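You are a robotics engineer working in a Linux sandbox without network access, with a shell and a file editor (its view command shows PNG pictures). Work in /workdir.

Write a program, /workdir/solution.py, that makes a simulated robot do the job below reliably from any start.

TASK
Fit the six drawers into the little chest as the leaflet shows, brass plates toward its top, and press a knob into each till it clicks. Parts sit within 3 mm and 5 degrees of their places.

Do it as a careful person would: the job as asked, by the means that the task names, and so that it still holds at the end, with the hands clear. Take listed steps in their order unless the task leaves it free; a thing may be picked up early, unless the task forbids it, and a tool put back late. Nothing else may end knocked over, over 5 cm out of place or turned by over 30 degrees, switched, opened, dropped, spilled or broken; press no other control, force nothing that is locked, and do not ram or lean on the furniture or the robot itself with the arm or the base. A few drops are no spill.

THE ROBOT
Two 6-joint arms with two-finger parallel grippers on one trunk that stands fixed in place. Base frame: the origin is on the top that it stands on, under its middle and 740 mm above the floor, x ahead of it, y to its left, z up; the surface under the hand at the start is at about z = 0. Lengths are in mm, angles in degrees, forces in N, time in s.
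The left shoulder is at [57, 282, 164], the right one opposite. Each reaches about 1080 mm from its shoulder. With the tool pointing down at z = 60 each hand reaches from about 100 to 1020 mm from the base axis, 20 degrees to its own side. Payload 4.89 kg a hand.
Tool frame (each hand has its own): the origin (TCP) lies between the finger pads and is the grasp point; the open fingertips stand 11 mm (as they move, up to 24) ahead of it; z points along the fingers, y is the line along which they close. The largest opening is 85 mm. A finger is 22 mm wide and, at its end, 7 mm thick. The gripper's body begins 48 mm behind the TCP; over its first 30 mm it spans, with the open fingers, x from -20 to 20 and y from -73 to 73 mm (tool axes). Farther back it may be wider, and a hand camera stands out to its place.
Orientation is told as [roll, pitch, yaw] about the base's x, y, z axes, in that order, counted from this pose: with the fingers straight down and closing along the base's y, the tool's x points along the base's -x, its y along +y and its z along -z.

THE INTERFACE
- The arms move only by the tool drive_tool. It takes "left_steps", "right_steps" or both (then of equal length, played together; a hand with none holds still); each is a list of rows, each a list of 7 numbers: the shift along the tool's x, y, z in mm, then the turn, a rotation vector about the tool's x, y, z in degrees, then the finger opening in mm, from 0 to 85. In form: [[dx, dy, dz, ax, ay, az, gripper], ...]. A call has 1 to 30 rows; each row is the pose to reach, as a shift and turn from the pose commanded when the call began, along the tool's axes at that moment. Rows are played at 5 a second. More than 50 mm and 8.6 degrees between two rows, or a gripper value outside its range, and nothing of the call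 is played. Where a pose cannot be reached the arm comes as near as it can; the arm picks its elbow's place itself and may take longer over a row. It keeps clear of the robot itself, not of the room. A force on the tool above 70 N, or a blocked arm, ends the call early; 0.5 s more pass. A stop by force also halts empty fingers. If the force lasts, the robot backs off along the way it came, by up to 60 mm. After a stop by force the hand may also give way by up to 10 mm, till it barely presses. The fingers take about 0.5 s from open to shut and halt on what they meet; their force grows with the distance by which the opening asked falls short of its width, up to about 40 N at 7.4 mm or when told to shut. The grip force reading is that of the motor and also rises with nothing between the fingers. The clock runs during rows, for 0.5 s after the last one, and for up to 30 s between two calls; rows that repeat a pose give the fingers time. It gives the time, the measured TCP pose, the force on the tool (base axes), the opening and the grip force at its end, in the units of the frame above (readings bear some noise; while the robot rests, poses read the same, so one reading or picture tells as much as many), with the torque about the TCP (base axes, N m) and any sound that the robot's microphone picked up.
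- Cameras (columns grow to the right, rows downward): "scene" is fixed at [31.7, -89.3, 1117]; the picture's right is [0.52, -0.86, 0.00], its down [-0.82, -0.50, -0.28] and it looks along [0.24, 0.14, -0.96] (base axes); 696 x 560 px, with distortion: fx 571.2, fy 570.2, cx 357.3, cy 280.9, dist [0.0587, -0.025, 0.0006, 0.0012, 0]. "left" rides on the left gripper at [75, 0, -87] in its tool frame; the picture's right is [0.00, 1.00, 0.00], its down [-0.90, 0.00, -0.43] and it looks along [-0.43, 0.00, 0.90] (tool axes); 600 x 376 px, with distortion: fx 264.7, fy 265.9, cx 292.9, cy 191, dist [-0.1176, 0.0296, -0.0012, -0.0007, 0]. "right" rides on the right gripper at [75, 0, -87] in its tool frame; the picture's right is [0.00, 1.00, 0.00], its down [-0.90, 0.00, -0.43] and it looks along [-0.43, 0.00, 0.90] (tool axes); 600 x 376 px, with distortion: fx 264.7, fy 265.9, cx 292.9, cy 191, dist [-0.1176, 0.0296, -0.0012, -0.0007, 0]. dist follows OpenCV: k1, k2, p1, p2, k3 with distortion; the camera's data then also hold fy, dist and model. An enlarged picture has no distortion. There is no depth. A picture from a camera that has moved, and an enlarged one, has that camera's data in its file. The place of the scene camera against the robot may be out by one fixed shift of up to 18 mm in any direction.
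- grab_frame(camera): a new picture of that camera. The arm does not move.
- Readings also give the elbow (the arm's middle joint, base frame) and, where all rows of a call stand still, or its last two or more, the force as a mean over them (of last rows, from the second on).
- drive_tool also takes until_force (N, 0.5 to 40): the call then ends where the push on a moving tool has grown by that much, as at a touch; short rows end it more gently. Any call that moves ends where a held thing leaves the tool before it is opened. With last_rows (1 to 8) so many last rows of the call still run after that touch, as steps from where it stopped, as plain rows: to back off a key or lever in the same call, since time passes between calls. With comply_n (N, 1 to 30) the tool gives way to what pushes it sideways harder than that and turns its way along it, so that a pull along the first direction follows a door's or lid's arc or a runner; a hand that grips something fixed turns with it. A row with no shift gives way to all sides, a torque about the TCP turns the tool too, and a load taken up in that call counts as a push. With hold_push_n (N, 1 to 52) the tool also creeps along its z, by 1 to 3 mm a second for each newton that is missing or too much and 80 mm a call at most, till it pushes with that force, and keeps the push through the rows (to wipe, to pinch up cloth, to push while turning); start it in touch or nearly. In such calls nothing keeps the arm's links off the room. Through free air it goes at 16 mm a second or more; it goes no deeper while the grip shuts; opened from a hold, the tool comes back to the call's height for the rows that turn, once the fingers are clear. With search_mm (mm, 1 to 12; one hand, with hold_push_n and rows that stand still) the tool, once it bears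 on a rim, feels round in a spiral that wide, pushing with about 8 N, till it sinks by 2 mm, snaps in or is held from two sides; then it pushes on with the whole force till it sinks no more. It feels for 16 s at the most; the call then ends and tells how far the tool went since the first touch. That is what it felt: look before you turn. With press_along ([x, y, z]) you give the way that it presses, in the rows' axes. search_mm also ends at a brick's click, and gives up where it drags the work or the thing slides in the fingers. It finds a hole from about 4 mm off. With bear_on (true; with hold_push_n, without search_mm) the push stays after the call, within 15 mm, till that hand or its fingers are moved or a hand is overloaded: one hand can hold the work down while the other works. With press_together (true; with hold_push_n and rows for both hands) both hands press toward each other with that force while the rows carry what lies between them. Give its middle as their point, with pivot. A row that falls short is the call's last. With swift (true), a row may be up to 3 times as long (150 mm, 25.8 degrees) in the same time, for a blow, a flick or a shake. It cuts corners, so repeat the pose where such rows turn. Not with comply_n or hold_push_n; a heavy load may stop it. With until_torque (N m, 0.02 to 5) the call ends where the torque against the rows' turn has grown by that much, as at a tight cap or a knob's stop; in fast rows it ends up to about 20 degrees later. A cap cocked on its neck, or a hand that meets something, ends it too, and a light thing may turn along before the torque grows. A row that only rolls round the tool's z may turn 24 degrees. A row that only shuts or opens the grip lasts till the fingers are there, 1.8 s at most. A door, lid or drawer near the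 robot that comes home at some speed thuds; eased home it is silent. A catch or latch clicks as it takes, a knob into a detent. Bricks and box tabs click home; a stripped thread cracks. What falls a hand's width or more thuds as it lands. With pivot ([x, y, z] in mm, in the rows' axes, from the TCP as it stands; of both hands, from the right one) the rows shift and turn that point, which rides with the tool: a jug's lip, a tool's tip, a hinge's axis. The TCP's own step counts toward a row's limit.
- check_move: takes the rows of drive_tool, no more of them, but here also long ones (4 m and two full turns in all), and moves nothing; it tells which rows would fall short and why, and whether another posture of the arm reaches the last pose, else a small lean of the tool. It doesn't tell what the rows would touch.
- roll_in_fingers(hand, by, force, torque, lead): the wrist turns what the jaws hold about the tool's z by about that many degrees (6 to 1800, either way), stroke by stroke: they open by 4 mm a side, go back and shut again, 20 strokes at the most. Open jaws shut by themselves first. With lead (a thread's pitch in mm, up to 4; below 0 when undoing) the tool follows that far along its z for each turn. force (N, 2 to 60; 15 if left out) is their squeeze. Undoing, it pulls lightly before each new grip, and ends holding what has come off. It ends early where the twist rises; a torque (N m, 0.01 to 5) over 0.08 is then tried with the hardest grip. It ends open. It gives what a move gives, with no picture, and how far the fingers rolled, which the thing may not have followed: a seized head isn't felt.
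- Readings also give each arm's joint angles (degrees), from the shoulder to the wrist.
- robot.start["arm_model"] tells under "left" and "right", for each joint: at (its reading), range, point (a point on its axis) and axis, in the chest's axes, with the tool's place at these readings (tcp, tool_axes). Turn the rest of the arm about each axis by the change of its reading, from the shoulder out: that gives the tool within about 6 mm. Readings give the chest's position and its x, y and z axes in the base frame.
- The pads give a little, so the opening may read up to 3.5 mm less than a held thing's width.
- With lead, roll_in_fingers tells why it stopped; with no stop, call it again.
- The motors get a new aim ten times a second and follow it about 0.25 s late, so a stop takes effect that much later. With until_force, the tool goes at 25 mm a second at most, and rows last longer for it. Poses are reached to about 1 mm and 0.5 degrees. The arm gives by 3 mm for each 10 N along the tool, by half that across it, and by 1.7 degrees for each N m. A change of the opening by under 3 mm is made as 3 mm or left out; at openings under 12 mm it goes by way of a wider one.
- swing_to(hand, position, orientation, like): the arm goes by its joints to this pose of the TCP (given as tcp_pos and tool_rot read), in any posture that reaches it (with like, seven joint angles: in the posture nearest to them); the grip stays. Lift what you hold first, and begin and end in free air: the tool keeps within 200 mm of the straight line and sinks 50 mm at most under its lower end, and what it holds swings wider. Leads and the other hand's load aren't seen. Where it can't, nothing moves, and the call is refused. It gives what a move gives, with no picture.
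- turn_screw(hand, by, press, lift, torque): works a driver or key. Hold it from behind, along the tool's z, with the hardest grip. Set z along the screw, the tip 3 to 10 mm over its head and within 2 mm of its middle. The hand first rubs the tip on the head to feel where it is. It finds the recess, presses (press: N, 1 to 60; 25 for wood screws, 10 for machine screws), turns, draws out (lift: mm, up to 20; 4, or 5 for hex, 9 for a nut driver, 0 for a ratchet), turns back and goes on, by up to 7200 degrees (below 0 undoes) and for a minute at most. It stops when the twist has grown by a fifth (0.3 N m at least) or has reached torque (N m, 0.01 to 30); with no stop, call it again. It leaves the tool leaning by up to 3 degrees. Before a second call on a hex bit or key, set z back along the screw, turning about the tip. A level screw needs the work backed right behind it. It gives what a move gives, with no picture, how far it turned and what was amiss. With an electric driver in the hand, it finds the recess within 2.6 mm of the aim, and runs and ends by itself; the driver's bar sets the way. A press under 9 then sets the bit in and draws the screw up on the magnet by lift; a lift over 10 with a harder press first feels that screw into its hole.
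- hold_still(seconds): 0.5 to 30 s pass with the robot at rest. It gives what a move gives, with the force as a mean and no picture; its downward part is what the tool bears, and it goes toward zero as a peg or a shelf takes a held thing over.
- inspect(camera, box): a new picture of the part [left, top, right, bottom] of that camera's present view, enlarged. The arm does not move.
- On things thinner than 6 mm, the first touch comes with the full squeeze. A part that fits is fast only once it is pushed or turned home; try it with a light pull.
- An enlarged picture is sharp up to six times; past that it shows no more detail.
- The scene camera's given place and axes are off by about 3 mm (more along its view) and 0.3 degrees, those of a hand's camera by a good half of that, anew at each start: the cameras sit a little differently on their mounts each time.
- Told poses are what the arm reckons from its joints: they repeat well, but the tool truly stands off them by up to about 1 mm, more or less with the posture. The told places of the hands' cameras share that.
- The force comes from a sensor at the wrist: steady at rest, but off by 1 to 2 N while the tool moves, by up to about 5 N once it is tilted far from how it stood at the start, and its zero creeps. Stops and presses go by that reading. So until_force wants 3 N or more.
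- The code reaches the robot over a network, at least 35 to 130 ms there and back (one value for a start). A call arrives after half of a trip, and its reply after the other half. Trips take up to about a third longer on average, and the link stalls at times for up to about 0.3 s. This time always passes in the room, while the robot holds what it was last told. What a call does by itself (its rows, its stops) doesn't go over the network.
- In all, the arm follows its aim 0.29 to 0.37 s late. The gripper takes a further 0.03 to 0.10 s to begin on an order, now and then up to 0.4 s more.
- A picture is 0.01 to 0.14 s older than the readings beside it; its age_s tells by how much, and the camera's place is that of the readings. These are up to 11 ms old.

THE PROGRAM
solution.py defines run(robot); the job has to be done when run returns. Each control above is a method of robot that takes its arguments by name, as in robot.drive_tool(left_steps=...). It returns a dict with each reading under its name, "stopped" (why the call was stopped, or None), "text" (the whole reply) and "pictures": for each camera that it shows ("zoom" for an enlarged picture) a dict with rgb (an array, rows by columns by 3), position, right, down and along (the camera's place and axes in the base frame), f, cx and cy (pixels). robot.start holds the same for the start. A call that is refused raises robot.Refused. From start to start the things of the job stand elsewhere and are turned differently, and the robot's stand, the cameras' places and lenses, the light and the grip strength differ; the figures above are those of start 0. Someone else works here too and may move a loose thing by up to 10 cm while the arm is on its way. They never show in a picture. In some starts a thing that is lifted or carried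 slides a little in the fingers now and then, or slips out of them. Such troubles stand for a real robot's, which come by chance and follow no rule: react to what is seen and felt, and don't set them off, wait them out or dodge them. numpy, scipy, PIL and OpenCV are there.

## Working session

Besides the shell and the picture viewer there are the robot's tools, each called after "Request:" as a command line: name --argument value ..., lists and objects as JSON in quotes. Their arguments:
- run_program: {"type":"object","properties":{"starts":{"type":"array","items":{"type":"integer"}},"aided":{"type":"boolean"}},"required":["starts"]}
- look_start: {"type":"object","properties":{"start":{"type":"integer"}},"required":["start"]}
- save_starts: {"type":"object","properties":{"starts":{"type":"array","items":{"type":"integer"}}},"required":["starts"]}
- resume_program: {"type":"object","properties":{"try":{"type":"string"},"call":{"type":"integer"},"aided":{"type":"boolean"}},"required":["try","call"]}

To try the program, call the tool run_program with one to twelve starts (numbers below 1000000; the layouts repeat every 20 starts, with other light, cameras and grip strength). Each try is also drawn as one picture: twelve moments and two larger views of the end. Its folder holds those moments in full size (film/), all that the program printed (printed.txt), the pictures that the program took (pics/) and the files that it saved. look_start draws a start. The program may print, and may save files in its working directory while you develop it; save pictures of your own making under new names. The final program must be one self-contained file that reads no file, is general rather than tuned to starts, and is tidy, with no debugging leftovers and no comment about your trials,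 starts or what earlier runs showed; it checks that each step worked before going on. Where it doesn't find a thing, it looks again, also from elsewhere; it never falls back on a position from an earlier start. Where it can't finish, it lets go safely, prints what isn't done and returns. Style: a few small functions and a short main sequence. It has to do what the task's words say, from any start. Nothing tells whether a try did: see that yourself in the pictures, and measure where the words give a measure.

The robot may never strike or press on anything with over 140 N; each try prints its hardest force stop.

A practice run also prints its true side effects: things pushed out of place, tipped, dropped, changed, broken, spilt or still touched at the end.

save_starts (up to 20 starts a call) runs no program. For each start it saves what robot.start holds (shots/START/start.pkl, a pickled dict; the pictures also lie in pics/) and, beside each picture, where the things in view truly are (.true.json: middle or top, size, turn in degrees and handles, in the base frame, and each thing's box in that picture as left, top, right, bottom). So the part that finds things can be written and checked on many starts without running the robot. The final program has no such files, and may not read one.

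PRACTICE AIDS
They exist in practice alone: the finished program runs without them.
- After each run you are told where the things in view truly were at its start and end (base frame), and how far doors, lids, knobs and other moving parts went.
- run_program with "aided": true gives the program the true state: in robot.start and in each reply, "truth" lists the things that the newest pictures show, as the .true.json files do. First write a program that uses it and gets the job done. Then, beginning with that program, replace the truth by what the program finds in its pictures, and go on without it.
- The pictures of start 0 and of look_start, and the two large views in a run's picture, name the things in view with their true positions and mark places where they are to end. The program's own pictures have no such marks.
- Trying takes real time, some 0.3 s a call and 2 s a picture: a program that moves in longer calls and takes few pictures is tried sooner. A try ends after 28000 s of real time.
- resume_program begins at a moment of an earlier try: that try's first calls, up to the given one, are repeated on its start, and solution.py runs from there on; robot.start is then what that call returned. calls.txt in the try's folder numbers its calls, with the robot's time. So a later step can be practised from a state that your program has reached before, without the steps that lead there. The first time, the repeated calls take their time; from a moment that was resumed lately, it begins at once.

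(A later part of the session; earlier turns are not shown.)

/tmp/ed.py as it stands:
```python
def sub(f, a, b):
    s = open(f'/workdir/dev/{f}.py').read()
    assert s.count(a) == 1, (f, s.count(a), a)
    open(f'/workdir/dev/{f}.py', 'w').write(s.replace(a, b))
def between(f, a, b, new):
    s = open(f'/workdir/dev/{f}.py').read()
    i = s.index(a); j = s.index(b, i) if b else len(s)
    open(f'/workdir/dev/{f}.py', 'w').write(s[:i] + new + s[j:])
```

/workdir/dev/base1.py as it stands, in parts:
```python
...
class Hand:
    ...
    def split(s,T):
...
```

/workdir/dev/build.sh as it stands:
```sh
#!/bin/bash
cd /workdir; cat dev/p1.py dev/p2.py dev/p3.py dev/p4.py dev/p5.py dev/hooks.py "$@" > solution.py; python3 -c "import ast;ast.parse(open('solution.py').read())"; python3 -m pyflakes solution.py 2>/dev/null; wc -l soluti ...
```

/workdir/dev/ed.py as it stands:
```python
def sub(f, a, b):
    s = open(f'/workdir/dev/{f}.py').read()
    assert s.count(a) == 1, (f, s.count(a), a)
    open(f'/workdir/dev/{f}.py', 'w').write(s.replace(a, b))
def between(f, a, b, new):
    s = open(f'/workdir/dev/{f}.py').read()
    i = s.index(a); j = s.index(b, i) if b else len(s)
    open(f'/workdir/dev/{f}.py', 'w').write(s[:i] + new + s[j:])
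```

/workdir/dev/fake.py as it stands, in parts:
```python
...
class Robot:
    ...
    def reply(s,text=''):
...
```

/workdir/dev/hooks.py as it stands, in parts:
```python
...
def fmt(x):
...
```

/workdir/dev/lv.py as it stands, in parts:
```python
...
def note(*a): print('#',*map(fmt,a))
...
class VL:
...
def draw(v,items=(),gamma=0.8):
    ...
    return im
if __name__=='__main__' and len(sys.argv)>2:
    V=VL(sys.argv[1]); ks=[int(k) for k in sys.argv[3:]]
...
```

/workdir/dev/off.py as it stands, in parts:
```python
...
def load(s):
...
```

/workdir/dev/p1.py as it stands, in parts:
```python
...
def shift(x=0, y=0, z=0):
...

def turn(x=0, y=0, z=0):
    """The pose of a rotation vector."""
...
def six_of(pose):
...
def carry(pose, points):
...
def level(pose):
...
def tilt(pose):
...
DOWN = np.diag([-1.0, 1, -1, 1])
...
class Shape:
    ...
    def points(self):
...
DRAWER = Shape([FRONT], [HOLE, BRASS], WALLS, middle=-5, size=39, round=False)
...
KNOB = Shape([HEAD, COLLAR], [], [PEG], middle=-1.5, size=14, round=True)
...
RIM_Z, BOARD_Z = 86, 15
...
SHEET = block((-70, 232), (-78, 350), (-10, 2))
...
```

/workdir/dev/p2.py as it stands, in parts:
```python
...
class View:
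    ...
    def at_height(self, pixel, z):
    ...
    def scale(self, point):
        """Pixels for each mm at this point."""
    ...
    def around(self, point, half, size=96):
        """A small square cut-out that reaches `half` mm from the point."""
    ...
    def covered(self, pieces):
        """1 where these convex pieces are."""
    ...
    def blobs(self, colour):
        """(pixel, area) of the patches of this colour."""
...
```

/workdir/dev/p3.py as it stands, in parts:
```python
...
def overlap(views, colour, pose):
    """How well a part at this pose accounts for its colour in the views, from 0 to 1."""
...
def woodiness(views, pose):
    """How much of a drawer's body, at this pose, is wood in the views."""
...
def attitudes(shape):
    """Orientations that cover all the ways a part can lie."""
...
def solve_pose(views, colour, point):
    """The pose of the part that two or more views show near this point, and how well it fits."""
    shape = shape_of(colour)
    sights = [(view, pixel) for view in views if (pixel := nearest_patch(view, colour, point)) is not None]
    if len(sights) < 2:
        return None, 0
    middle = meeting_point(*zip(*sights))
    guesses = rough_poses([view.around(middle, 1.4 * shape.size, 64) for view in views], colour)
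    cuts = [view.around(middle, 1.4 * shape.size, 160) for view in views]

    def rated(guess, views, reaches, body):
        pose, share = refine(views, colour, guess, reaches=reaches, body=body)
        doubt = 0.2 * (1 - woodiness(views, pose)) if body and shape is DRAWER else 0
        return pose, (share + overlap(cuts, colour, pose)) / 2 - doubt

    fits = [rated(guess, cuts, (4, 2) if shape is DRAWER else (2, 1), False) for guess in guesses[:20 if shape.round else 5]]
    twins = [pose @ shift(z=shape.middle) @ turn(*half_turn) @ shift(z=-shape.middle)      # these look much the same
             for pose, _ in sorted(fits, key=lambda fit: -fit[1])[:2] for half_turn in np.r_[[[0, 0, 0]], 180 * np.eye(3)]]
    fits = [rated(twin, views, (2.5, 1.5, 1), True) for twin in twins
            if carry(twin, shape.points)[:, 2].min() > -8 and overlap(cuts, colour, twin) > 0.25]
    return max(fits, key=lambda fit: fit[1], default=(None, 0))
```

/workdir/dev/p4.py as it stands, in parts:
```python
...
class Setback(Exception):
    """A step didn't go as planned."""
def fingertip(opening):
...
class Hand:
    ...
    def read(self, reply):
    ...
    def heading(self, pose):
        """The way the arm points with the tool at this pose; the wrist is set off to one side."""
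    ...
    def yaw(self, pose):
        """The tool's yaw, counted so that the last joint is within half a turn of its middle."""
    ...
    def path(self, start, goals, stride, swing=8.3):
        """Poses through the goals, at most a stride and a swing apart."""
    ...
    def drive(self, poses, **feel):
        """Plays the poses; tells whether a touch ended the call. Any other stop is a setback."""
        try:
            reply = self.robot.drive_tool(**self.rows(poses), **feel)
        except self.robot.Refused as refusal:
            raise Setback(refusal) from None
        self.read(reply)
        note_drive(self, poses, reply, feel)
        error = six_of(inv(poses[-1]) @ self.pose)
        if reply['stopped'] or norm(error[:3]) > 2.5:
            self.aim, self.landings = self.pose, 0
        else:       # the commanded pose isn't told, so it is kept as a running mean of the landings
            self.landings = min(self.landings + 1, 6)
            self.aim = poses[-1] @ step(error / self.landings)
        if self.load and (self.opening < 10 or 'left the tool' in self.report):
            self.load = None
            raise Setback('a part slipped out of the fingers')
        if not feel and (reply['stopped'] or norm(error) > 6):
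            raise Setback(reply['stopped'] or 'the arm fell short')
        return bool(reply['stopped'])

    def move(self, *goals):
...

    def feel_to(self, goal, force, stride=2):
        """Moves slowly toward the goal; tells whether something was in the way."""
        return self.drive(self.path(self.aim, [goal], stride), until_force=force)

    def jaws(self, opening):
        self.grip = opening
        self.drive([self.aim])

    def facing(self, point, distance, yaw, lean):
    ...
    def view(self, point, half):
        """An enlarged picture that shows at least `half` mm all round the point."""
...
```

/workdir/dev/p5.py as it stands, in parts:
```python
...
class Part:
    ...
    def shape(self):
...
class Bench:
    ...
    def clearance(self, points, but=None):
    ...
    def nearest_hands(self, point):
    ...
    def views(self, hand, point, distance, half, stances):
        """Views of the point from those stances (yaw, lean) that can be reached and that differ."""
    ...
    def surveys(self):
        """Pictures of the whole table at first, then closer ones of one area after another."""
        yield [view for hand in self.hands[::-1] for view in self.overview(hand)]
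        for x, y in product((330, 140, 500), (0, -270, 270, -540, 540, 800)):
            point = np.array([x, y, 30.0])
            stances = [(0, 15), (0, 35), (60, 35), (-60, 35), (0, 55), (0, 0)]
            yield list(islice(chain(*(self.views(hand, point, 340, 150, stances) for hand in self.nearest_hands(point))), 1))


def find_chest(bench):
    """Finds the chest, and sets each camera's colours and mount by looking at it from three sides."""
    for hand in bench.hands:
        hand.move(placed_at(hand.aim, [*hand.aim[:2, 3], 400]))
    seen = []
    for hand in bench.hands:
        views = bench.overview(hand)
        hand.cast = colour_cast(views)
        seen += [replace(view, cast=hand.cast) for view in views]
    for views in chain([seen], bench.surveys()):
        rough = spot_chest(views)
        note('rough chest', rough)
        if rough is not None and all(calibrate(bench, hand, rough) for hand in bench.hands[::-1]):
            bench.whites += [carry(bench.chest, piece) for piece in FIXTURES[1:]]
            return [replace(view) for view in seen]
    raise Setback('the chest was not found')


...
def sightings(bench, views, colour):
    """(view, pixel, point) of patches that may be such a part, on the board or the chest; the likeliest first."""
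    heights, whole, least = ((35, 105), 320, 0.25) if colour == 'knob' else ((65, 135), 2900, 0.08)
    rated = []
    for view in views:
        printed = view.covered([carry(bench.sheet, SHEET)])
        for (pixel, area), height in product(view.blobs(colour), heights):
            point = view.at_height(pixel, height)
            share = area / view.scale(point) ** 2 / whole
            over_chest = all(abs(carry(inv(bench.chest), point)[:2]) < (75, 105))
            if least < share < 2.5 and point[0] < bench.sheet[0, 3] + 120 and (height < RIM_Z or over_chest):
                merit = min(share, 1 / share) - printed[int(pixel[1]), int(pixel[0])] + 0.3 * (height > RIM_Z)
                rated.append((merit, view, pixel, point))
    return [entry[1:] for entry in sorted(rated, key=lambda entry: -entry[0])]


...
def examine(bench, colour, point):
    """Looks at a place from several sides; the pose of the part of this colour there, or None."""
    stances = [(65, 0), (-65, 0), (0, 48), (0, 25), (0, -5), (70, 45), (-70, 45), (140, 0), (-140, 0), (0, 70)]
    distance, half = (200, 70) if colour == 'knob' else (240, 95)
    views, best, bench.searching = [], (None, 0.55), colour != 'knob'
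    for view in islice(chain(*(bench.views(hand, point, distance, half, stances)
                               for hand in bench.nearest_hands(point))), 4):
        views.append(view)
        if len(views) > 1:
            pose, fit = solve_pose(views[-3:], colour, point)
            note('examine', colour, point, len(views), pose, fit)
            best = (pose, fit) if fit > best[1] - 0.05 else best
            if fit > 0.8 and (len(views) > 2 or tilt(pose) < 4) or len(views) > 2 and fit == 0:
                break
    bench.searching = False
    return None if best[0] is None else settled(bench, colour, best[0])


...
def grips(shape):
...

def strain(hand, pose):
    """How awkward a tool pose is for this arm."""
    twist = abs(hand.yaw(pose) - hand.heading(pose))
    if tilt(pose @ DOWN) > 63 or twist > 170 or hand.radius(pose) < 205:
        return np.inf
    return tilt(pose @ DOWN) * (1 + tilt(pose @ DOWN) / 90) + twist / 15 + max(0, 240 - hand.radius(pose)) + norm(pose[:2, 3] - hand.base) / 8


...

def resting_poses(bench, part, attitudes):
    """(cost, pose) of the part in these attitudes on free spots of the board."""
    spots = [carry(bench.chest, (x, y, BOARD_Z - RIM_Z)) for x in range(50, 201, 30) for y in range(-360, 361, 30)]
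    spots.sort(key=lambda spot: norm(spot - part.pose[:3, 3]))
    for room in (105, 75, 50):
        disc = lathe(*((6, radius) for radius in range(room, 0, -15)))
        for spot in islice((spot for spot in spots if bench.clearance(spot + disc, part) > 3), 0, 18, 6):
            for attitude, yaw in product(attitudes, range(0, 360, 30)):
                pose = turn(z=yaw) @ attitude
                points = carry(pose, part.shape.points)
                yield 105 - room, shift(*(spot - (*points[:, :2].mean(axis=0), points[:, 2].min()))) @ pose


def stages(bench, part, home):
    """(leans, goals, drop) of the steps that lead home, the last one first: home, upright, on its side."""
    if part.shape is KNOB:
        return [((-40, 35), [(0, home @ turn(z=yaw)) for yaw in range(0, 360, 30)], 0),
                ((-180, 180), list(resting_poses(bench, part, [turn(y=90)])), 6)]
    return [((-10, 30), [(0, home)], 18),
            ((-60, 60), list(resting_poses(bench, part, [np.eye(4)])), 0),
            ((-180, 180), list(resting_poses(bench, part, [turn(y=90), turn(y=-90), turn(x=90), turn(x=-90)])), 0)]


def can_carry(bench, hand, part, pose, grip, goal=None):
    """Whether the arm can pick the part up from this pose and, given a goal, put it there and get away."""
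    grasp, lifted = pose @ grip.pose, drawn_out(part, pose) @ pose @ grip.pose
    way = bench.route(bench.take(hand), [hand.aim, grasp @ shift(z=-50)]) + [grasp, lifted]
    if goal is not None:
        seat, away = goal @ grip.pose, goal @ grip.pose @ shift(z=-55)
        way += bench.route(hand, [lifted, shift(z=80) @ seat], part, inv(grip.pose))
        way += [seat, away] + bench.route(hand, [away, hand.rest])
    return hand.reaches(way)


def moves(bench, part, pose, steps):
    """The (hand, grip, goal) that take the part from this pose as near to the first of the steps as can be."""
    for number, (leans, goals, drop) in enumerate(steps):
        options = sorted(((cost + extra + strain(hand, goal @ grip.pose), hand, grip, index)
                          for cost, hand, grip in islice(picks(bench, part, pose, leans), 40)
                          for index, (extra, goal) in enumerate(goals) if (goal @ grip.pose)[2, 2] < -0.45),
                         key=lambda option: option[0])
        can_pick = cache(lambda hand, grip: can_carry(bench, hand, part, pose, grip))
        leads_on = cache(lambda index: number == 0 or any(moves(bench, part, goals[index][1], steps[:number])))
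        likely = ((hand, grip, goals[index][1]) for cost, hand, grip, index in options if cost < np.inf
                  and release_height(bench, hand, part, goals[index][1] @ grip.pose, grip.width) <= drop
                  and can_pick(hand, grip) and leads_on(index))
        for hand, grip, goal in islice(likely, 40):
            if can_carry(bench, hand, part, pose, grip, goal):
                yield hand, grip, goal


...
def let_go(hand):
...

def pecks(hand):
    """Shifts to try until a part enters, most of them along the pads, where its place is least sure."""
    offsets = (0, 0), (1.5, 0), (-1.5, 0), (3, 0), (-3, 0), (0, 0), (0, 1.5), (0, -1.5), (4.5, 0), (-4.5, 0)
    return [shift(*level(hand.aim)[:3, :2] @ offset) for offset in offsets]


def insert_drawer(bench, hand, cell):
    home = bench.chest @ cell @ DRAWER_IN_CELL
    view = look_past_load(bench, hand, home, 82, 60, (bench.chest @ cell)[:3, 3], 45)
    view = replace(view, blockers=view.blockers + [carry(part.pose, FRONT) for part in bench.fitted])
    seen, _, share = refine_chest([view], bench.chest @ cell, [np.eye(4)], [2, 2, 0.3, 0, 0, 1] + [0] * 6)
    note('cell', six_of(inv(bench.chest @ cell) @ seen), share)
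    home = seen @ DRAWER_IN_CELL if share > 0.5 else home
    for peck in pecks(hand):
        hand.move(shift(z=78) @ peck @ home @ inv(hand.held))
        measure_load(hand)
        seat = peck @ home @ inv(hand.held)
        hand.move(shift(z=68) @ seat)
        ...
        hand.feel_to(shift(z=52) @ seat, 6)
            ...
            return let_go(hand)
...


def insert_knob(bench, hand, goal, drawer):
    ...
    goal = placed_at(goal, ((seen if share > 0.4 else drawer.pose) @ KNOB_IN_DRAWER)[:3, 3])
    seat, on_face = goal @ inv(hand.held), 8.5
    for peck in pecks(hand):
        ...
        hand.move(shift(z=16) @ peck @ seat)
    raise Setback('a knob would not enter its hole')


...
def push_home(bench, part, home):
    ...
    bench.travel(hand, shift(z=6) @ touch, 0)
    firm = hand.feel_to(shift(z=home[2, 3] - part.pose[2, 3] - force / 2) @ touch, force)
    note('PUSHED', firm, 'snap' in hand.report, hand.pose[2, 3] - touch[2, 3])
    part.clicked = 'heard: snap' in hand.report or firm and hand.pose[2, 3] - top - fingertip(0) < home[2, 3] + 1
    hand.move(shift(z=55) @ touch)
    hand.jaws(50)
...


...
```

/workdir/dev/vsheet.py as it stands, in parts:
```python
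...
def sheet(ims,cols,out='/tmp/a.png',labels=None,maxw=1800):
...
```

```bash
cd /workdir; cat > /tmp/t3.py <<'EOF'
exec(open('/workdir/dev/lv.py').read().replace("__name__=='__main__'","False"))
ims=[]
for run,k,pt in [('013_start127',142,(253.6,431,38)),('013_start127',149,(253.6,431,38)),('013_start123',80,(267.8,99,103))]:
    V=VL(run); vs=V[k-2:k+1]; pt=np.array(pt)
    ims+=[draw(v.around(pt,30,200)) for v in vs]
V=VL('013_start127'); ims+=[draw(V[150].around(np.array([253.6,431,38]),30,200)),cv2.resize(draw(V[151]),(320,200))]
sheet(ims,6,maxw=1400)
EOF
python3 /tmp/t3.py; ls runs/013_start126/film; grep -n 'DROPPED' runs/013_start126/log.txt | tail -1; grep -A1 -B1 DROPPED runs/013_start126/log.txt | tail -3 | cut -c1-150
```

```text
00_0s.png
01_53s.png
02_96s.png
03_165s.png
04_265s.png
05_416s.png
06_572s.png
07_783s.png
08_967s.png
09_1199s.png
10_1405s.png
11_1700s.png
382:# DROPPED at <[222.6 215.7 148.7] yaw -30 tilt 5>v  v108
  l 737.7 <[216.2 275.0 72.0] yaw -30 tilt 5>v err [-0.24 0.18 -0.43] F [0.00 1.3 -0.20] o 19.6 
# DROPPED at <[222.6 215.7 148.7] yaw -30 tilt 5>v  v108
  l 741.4 <[235.0 97.1 150.8] yaw -30 tilt 5>v err [0.00 0.20 -0.20] F [-0.40 1.6 0.10] o 0.0 
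```

View /tmp/a.png

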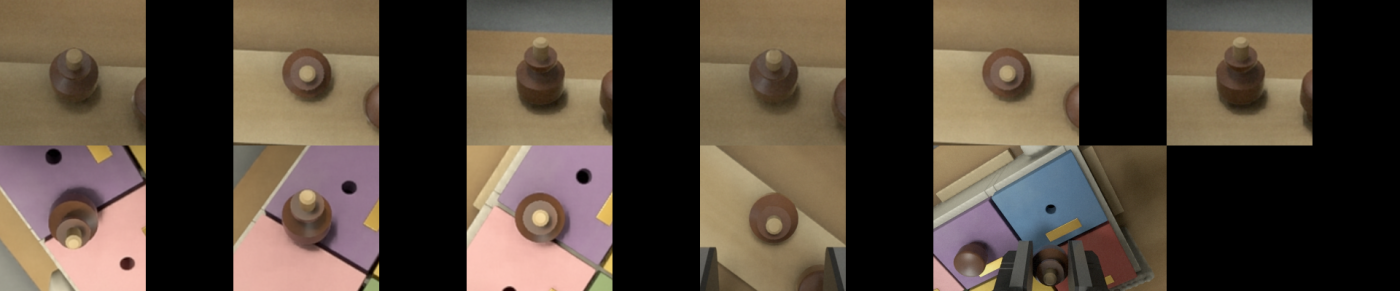

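View /workdir/runs/013_start126/film.png

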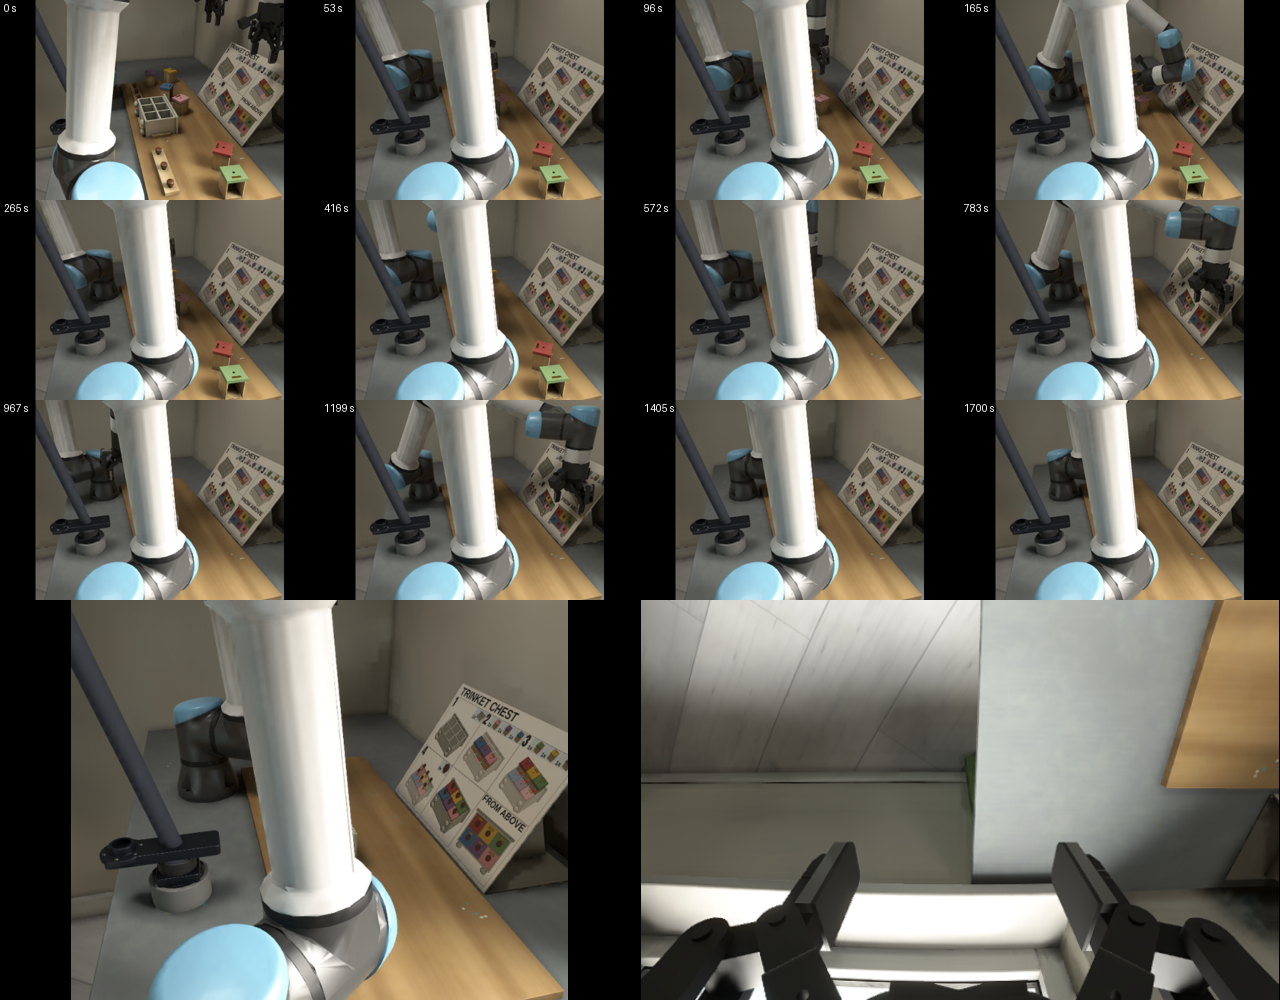

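```bash
cd /workdir; python3 dev/lv.py 013_start126 3 109 110 111 112 113 116 117 120 121 122 123 124; python3 - <<'EOF'
import pickle,numpy as np
V=pickle.load(open('/workdir/runs/013_start126/views.pkl','rb'))
for k in range(109,134): print(k,V[k]['side'][0],np.round(V[k]['camera'][:3,3]),np.round(V[k]['camera'][:3,2],1),end=' | ')
EOF
```

```text
109 r [ 326. -281.  520.] [ 0.3  0.  -1. ] | 110 r [ 326. -281.  520.] [ 0.3  0.  -1. ] | 111 l [328. 329. 520.] [ 0.3  0.  -1. ] | 112 l [328. 329. 520.] [ 0.3  0.  -1. ] | 113 r [458. -55. 252.] [ 0.4 -0.2 -0.9] | 114 r [ 445. -175.  243.] [ 0.4  0.3 -0.9] | 115 l [ 448. -143.  253.] [ 0.4  0.1 -0.9] | 116 l [294.  52. 366.] [ 0.1 -0.2 -1. ] | 117 l [470. -11. 289.] [ 0.4  0.2 -0.9] | 118 l [458. 131. 277.] [ 0.4 -0.3 -0.9] | 119 r [463.  93. 289.] [ 0.4 -0.2 -0.9] | 120 r [ 277. -300.  365.] [ 0.2  0.1 -1. ] | 121 l [274. 299. 365.] [ 0.2 -0.1 -1. ] | 122 r [ 274. -516.  364.] [ 0.2 -0.1 -1. ] | 123 l [275. 512. 365.] [ 0.2  0.1 -1. ] | 124 l [296. 748. 364.] [ 0.1  0.1 -1. ] | 125 l [126.  62. 365.] [ 0.  -0.2 -1. ] | 126 r [ 112. -324.  365.] [ 0.1  0.2 -1. ] | 127 l [109. 324. 365.] [ 0.1 -0.2 -1. ] | 128 r [ 170. -588.  366.] [-0.1  0.1 -1. ] | 129 l [174. 585. 366.] [-0.1 -0.1 -1. ] | 130 l [129. 739. 365.] [ 0.   0.2 -1. ] | 131 l [454.  42. 365.] [ 0.1 -0.1 -1. ] | 132 l [470. 187. 276.] [ 0.4 -0.3 -0.9] | 133 r [481. 158. 287.] [ 0.4 -0.1 -0.9] | 
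```

View /tmp/a.png

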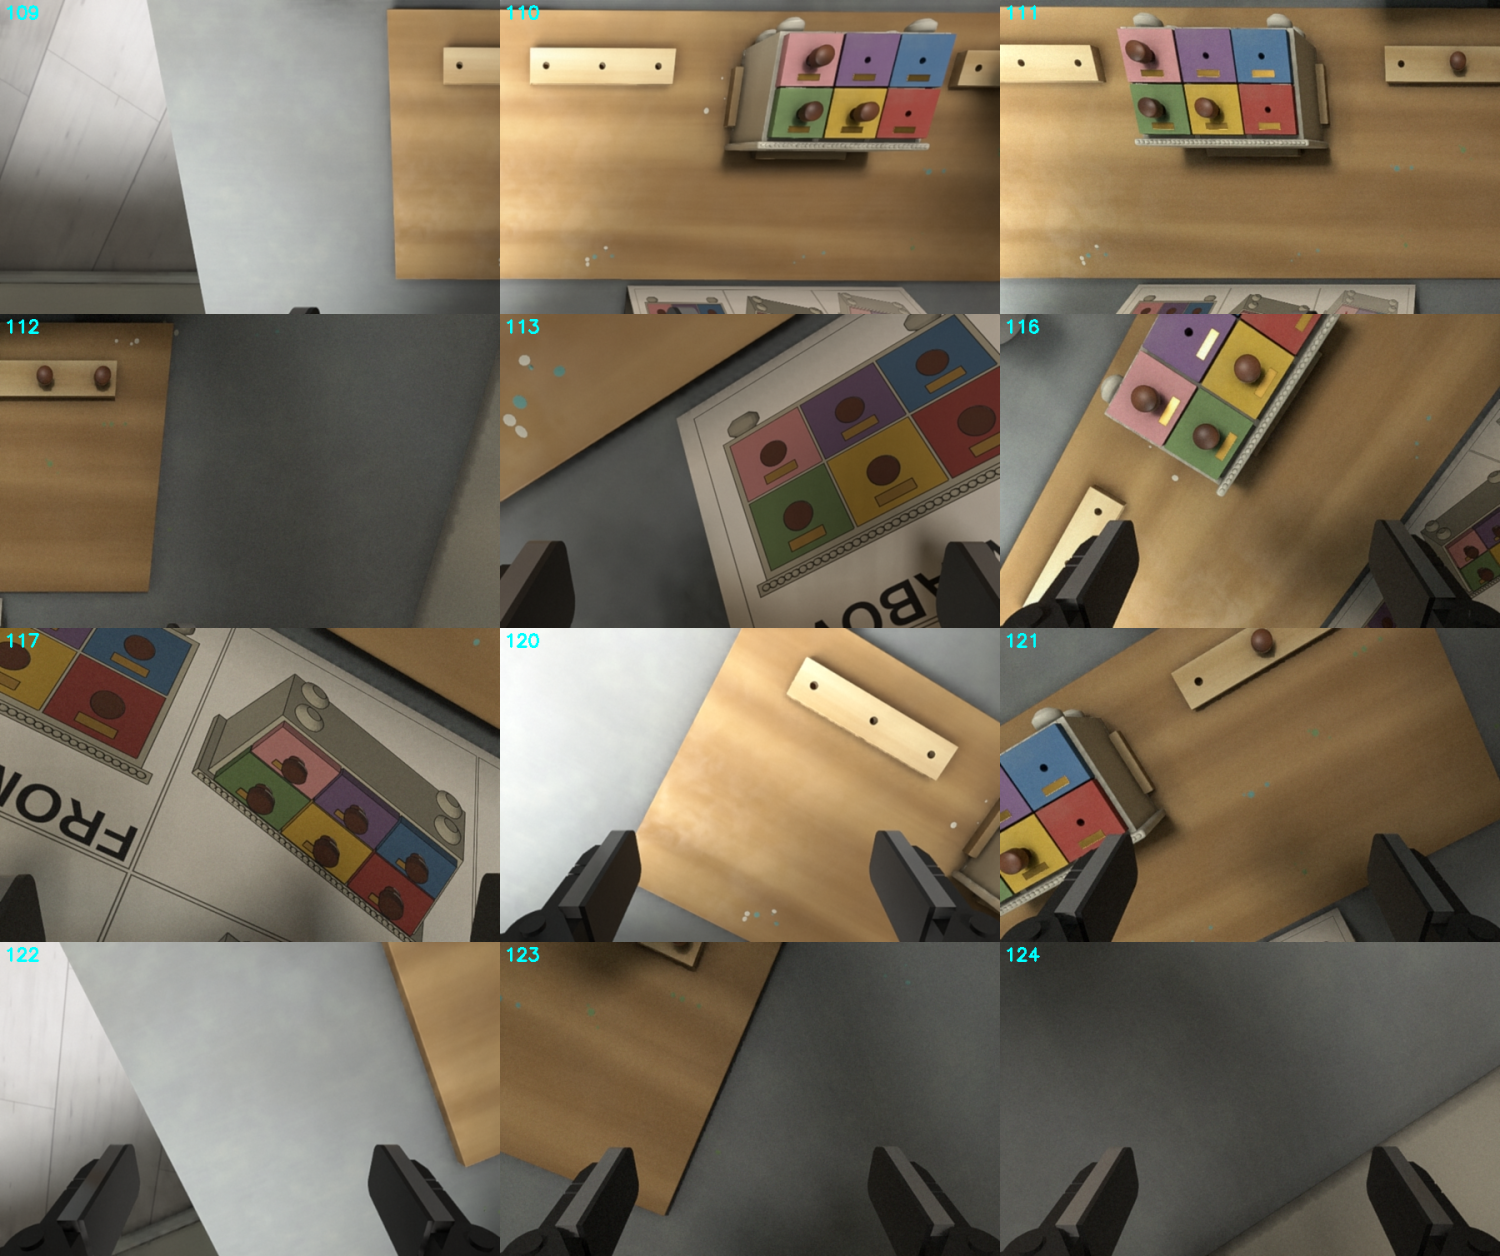

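```bash
cd /workdir; python3 dev/lv.py 013_start126 3 125 126 127 128 129 130 131 132; ls runs/013_start126/ runs/013_start126/pics | head -20
```

```text
runs/013_start126/:
calls.txt
film
film.png
log.txt
pics
printed.txt
solution.py
views.pkl

runs/013_start126/pics:
000_left.json
000_left.png
000_right.json
000_right.png
000_scene.json
000_scene.png
008_zoom.json
008_zoom.png
009_zoom.json
```

View /tmp/a.png

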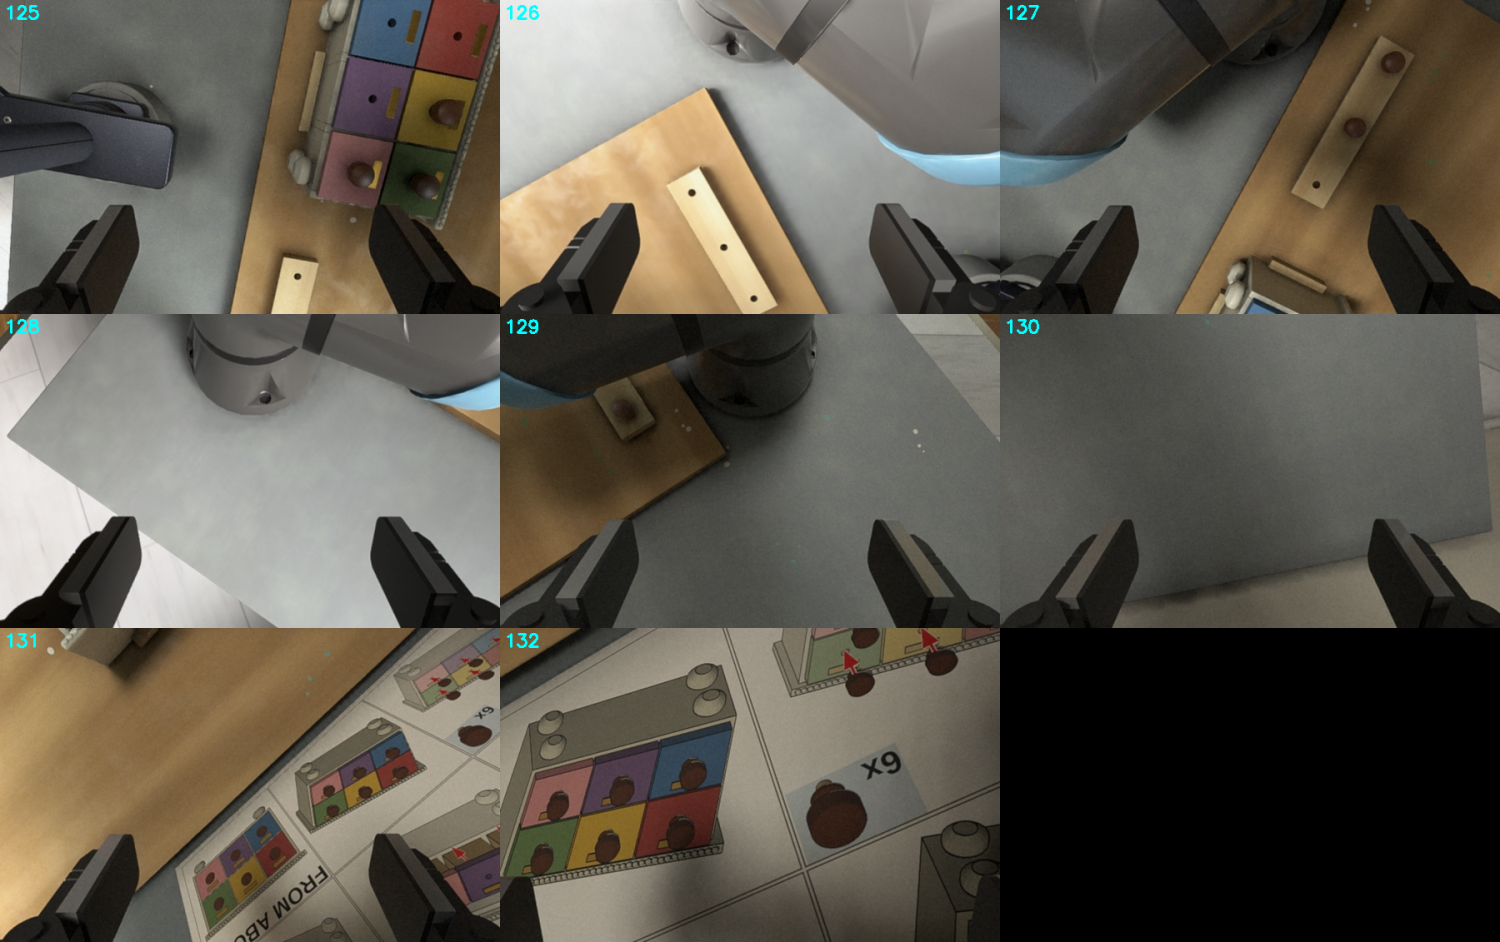

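```bash
cd /workdir; cat > /tmp/e3.py <<'EOF'
exec(open('/workdir/dev/ed.py').read())
sub('p3', """        doubt = 0.2 * (1 - woodiness(views, pose)) if body and shape is DRAWER else 0
        return pose, (share + overlap(cuts, colour, pose)) / 2 - doubt
""", """        # The outline alone hardly tells a part's front from its back; a loose knob never stands upright.
        doubt = 0.1 * (tilt(pose) < 50) if shape is KNOB else 0.2 * (1 - woodiness(views, pose))
        return pose, (share + overlap(cuts, colour, pose)) / 2 - doubt * body
""")
sub('p3', "      # these look much the same\n", "\n")
between('p4', "        if reply['stopped'] or norm(error[:3]) > 2.5:", "        else:       # the commanded", """        if reply['stopped'] or norm(error[:3]) > 2.5:
            self.aim, self.landings = poses[-1] if 'until_force' in feel and not reply['stopped'] else self.pose, 0
""")
between('p4', "    def feel_to(", "    def jaws(", '''    def feel_to(self, goal, force, stride=2):
        """Moves slowly toward the goal until it meets that force; tells whether it did, and the sounds heard."""
        touched, report = self.drive(self.path(self.aim, [goal], stride), until_force=force), self.report
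        if norm(self.aim[:3, 3] - self.pose[:3, 3]) > 2.5:
            self.move(self.pose)
        return touched, 'heard: snap' in report

''')
sub('p4', "tells whether it did, and the sounds heard.", "tells whether it did and whether it clicked.")
sub('p5', """    firm = hand.feel_to(shift(z=home[2, 3] - part.pose[2, 3] - force / 2) @ touch, force)
    note('PUSHED', firm, 'snap' in hand.report, hand.pose[2, 3] - touch[2, 3])
    part.clicked = 'heard: snap' in hand.report or firm and hand.pose[2, 3] - top - fingertip(0) < home[2, 3] + 1
""", """    firm, click = hand.feel_to(shift(z=home[2, 3] - part.pose[2, 3] - force / 2) @ touch, force, 3)
    note('PUSHED', firm, click, hand.pose[2, 3] - touch[2, 3])
    part.clicked = click or firm and hand.pose[2, 3] - top - fingertip(0) < home[2, 3] + 1
""")
between('p5', "def pecks(", "def insert_drawer(", '''def pecks(hand, pitch):
    """Shifts to try until a part enters, most of them along the pads, where its place is least sure."""
    offsets = (0, 0), (1, 0), (-1, 0), (0, 1), (0, -1), (2, 0), (-2, 0), (3, 0), (-3, 0)
    return [shift(*level(hand.aim)[:3, :2] @ offset * pitch) for offset in offsets]


''')
sub('p5', "    for peck in pecks(hand):\n        hand.move(shift(z=78)", "    for peck in pecks(hand, 1.5):\n        hand.move(shift(z=78)")
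between('p5', "    seat, on_face = goal @ inv(hand.held), 8.5", "    raise Setback('a knob would not", '''    seat = goal @ inv(hand.held)
    in_hole = seat[2, 3] + 4.5      # the tool's height; on the drawer's face it is 8 above the seat
    for peck in pecks(hand, 4)[:3]:
        hand.move(shift(z=16) @ peck @ seat)
        hand.feel_to(shift(z=-3) @ peck @ seat, 4, 1.5)
        note('peck', hand.pose[2, 3] - seat[2, 3], six_of(inv(seat) @ hand.pose))
        in_hole = max(in_hole, hand.pose[2, 3] - 3.5)
        if hand.pose[2, 3] > in_hole:
            hand.drive([hand.aim] * 3, hold_push_n=12, search_mm=4, press_along=(-hand.aim[2, :3]).tolist())
            hand.load.clicked = 'heard: snap' in hand.report
            note('searched', hand.pose[2, 3] - seat[2, 3], six_of(inv(seat) @ hand.pose))
        if hand.pose[2, 3] < in_hole:
            hand.held = inv(hand.pose) @ shift(z=2) @ goal
            if tilt(seat @ DOWN) < 22:      # a more slanted arm would give way sideways
                hand.load.clicked |= hand.feel_to(shift(z=-22) @ hand.aim, 26)[1]
                note('pressed', hand.load.clicked, six_of(inv(seat) @ hand.pose))
            return let_go(hand)
        note('FACE', hand.pose[2, 3] - seat[2, 3])
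        hand.move(shift(z=16) @ peck @ seat)
''')
sub('p4', "if reply['stopped'] or norm(error[:3]) > 2.5:", "if reply['stopped'] or 'hold_push_n' in feel or norm(error[:3]) > 2.5:")
# search
between('p5', "        for x, y in product((330, 140, 500)", "\n\ndef find_chest", '''        stances = [(0, 15), (0, 35), (60, 35), (-60, 35), (0, 55), (0, 0)]
        for rank, x, y in product((0, 1), (330, 110, 500), (0, -270, 270, -540, 540, 760)):
            point = np.array([x, y, 30.0])
            yield list(islice(self.views(self.nearest_hands(point)[rank], point, 340, 150, stances), 1))
''')
between('p5', "        printed = view.covered(", "    return [entry[1:]", '''        on_sheet = view.covered([carry(bench.sheet, SHEET)])
        for (pixel, area), height in product(view.blobs(colour), heights):
            point = view.at_height(pixel, height)
            share = area / view.scale(point) ** 2 / whole
            printed = on_sheet[int(pixel[1]), int(pixel[0])] and carry(inv(bench.sheet), point)[2] < 3
            over_chest = all(abs(carry(inv(bench.chest), point)[:2]) < (75, 105))
            if least < share < 2.5 and point[0] < bench.sheet[0, 3] + 120 and not printed and (height < RIM_Z or over_chest):
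                rated.append((min(share, 1 / share) + 0.3 * (height > RIM_Z), view, pixel, point))
''')
sub('p5', "((35, 105), 320, 0.25)", "((30, 105), 320, 0.25)")
sub('p5', "if fit > 0.8 and (len(views) > 2 or tilt(pose) < 4) or", "if fit > (0.65 if colour == 'knob' else 0.8) and (len(views) > 2 or tilt(pose) < 4) or")
# planning
between('p5', "def strain(", "def resting_poses(", '''def slant_cost(pose, closing_limit=1):
    """How awkward the slant of a tool pose is."""
    slant = tilt(pose @ DOWN)
    return slant * (1 + slant / 90) if slant < 63 and abs(pose[2, 1]) < closing_limit else np.inf


def strain(hand, pose):
    """How awkward a tool pose is for this arm."""
    twist, radius = abs(hand.yaw(pose) - hand.heading(pose)), hand.radius(pose)
    if twist > 170 or radius < 205:
        return np.inf
    return twist / 15 + max(0, 240 - radius) + norm(pose[:2, 3] - hand.base) / 8


def picks(bench, part, pose, leans, attitudes):
    """(cost, hand, grip) of the ways to take the part, with a lean in that range, to one of these attitudes."""
    whim = 25 * max(0, bench.setbacks - 1)      # so that a way that fails isn't tried over and over
    ways = []
    for grip in grips(part.shape):
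        grasp = pose @ grip.pose
        if leans[0] <= grip.lean <= leans[1] and (cost := grip.cost + slant_cost(grasp, part.shape)) < np.inf:
            if (later := min(slant_cost(attitude @ grip.pose, part.shape) for attitude in attitudes)) < np.inf:
                ways += [(cost + strain(hand, grasp) + bench.chance.uniform(0, whim), later, hand, grip) for hand in bench.hands]
    for cost, _, hand, grip in sorted((way for way in ways if way[0] < np.inf), key=lambda way: way[0] + way[1]):
        way_in = [hand.points(pose @ grip.pose @ shift(z=-back), grip.width + 12) for back in (0, 25, 50)]
        if (gap := bench.clearance(np.concatenate(way_in), part)) > 1.5:
            yield cost + 6 * max(0, 6 - gap), hand, grip


''')
between('p5', "def slant_cost(", "def strain(", '''def slant_cost(pose, shape):
    """How awkward the slant of a tool pose is. The fingers have to close nearly level."""
    if pose[2, 2] > -0.45 or abs(pose[2, 1]) > (0.4 if shape.round else 0.7):
        return np.inf
    return tilt(pose @ DOWN) * (1 + tilt(pose @ DOWN) / 90)


''')
between('p5', "def stages(", "def can_carry(", '''def stages(bench, part, home):
    """(leans, attitudes, goals, drop) of the steps that lead home, the last first: home, upright, on its side."""
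    upright, spins = [np.eye(4)], [turn(z=yaw) for yaw in range(0, 360, 30)]
    if part.shape is KNOB:
        lying = [turn(y=90) @ spin for spin in spins]
        return [((-40, 35), upright, [(0, home @ spin) for spin in spins], 0),
                ((-180, 180), lying, list(resting_poses(bench, part, lying)), 6)]
    lying = [turn(y=90) @ spin for spin in spins[::3]]
    return [((-10, 30), upright, [(0, home)], 18),
            ((-60, 60), upright, list(resting_poses(bench, part, upright)), 0),
            ((-180, 180), lying, list(resting_poses(bench, part, lying)), 0)]


''')
between('p5', "    for number, (leans, goals, drop) in", "        can_pick = cache", '''    for number, (leans, attitudes, goals, drop) in enumerate(steps):
        options = sorted(((cost + extra + slant + strain(hand, goal @ grip.pose), hand, grip, index)
                          for cost, hand, grip in islice(picks(bench, part, pose, leans, attitudes), 40)
                          for index, (extra, goal) in enumerate(goals)
                          if (slant := slant_cost(goal @ grip.pose, part.shape)) < np.inf),
                         key=lambda option: option[0])
''')
EOF
python3 /tmp/e3.py; dev/build.sh
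cat > /tmp/t4.py <<'EOF'
import re,glob
exec(open('/workdir/dev/lv.py').read().replace("__name__=='__main__'","False"))
for run,lo,hi in [('013_start127',141,149),('013_start123',78,88),('013_start124',67,69),('012_start109',140,145),('012_start104',131,133),('012_start104',251,252)]:
    V=VL(run)
    for l in open(f'/workdir/runs/{run}/log.txt'):
        m=re.match(r'# examine knob \[(.*?)\] (\d) (.*) ([\d.]+) v(\d+)',l)
        if not m or not lo<=int(m[5])<=hi: continue
        pt=np.array(m[1].split(),float); c=int(m[2]); k=int(m[5])
        pose,fit=solve_pose(V[k-min(c,3)+1:k+1],'knob',pt)
        print(run[-3:],k,c,'old',m[3][:45],m[4],'| new',fmt(pose[:3,3]),'%.0f %.2f'%(tilt(pose),fit))
EOF
python3 /tmp/t4.py
```

```text
1386 solution.py
127 141 2 old <[253.5 431.1 37.4] tilt 14 to 49 xz -0.23> 0.65 | new [253.5 431.2 34.3] 180 0.65
127 142 3 old <[253.8 431.1 39.3] tilt 23 to 42 xz 0.35> 0.56 | new [253.9 431.1 37.0] 159 0.52
127 148 2 old <[253.6 431.0 38.0] tilt 17 to 37 xz 0.27> 0.65 | new [253.3 431.1 33.4] 179 0.64
127 149 3 old <[254.3 431.1 39.1] tilt 27 to 2 xz -0.45> 0.57 | new [253.8 431.1 36.2] 162 0.52
123 78 2 old <[267.7 98.9 103.1] yaw 1 tilt 0> 0.66 | new [267.7 98.9 103.1] 180 0.66
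123 79 3 old <[267.8 99.0 103.0] yaw -180 tilt 0> 0.66 | new [267.8 99.0 103.0] 180 0.66
123 80 4 old <[267.4 99.1 105.5] tilt 12 to -3 xz 0.20> 0.66 | new [267.7 99.1 103.1] 180 0.62
123 86 2 old <[267.8 98.9 102.9] yaw -180 tilt 0> 0.65 | new [267.8 98.9 102.9] 180 0.65
123 87 3 old <[267.7 99.0 103.0] yaw 4 tilt 0> 0.64 | new [267.7 99.0 103.0] 180 0.64
123 88 4 old <[267.5 99.0 105.6] tilt 11 to -10 xz -0.19> 0.68 | new [267.5 99.0 105.6] 11 0.58
124 67 2 old <[275.6 16.0 109.1 1.00 -1.3 -1.2]> 0.70 | new [275.6 16.0 109.1] 2 0.60
124 68 3 old <[275.4 16.1 109.5 1.1 -1.3 6.4]> 0.70 | new [275.4 16.1 109.5] 2 0.60
124 69 4 old <[275.2 16.2 109.7 2.5 1.9 2.0]> 0.72 | new [275.2 16.2 109.7] 3 0.62
109 140 2 old <[266.4 225.9 41.0 -1.3 -0.91 119.9]> 0.70 | new [266.4 225.9 41.1] 2 0.59
109 141 3 old <[266.4 225.9 41.1 0.61 0.24 59.9]> 0.75 | new [266.4 225.9 41.0] 1 0.65
109 142 4 old <[266.5 225.6 40.7 -2.5 1.4 60.7]> 0.73 | new [266.5 225.7 40.8] 2 0.61
109 144 2 old <[358.6 -255.4 32.1] tilt 9 to -173 xz 0.15> 0.47 | new [356.6 -253.2 31.9] 87 0.56
109 145 3 old <[356.1 -250.4 24.7] tilt 94 to 126 xz -1.00> 0.71 | new [356.2 -250.4 25.0] 92 0.71
104 131 2 old <[210.5 -76.0 23.7 0.49 1.1 0.17]> 0.71 | new [210.6 -76.0 22.5] 180 0.69
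104 132 3 old <[210.4 -75.9 23.8 2.2 1.5 -127.9]> 0.70 | new [210.4 -75.9 22.7] 180 0.70
104 133 4 old <[210.3 -76.1 24.1 2.9 -0.53 0.56]> 0.70 | new [210.4 -76.0 22.7] 180 0.68
104 251 2 old <[215.3 274.6 40.9 -2.9 -1.8 112.6]> 0.80 | new [215.2 274.6 41.0] 2 0.70
104 252 3 old <[215.1 274.6 41.1 1.8 0.66 -125.9]> 0.79 | new [215.1 274.5 41.2] 0 0.69
```

```bash
cd /workdir; cat > /tmp/e4.py <<'EOF'
exec(open('/workdir/dev/ed.py').read())
between('p3', "        # The outline alone hardly", "    fits = [rated(guess", """        fit = (share + overlap(cuts, colour, pose)) / 2
        if shape is KNOB:       # outside a hole it rests in few ways
            return pose, fit + 0.1 * max(0, 1 - abs(tilt(pose) - np.array([66, 90, 180])).min() / 20)
        return pose, fit - 0.2 * body * (1 - woodiness(views, pose))

""")
sub('p5', "if fit > (0.65 if colour == 'knob' else 0.8) and", "if fit > (0.72 if colour == 'knob' else 0.8) and")
EOF
python3 /tmp/e4.py; python3 /tmp/t4.py | awk '{print $1,$2,$3,$(NF-4),$(NF-3),$(NF-2),$(NF-1),$NF}' | paste - - 
```

```text
127 141 2 [253.5 431.1 34.4] 180 0.74	127 142 3 [253.4 431.1 34.1] 180 0.70
127 148 2 [253.3 431.1 33.4] 179 0.73	127 149 3 [253.4 431.1 33.9] 180 0.71
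123 78 2 [267.7 98.9 103.1] 180 0.76	123 79 3 [267.8 99.0 103.0] 180 0.75
123 80 4 [267.7 99.2 103.1] 180 0.73	123 86 2 [267.8 98.9 102.9] 180 0.75
123 87 3 [267.7 99.0 103.0] 180 0.74	123 88 4 [267.8 99.1 103.2] 180 0.73
124 67 2 [275.6 16.0 109.1] 2 0.70	124 68 3 [275.4 16.1 109.5] 2 0.70
124 69 4 [275.2 16.2 109.7] 3 0.72	109 140 2 [266.4 225.9 41.1] 2 0.69
109 141 3 [266.4 225.9 41.0] 1 0.75	109 142 4 [266.5 225.7 40.8] 2 0.71
109 144 2 [356.6 -253.2 31.9] 87 0.65	109 145 3 [356.2 -250.4 25.0] 92 0.80
104 131 2 [210.6 -76.0 22.5] 180 0.79	104 132 3 [210.4 -75.9 22.7] 180 0.80
104 133 4 [210.4 -76.0 22.7] 180 0.78	104 251 2 [215.2 274.6 41.0] 2 0.80
104 252 3 [215.1 274.5 41.2] 0 0.79	
```

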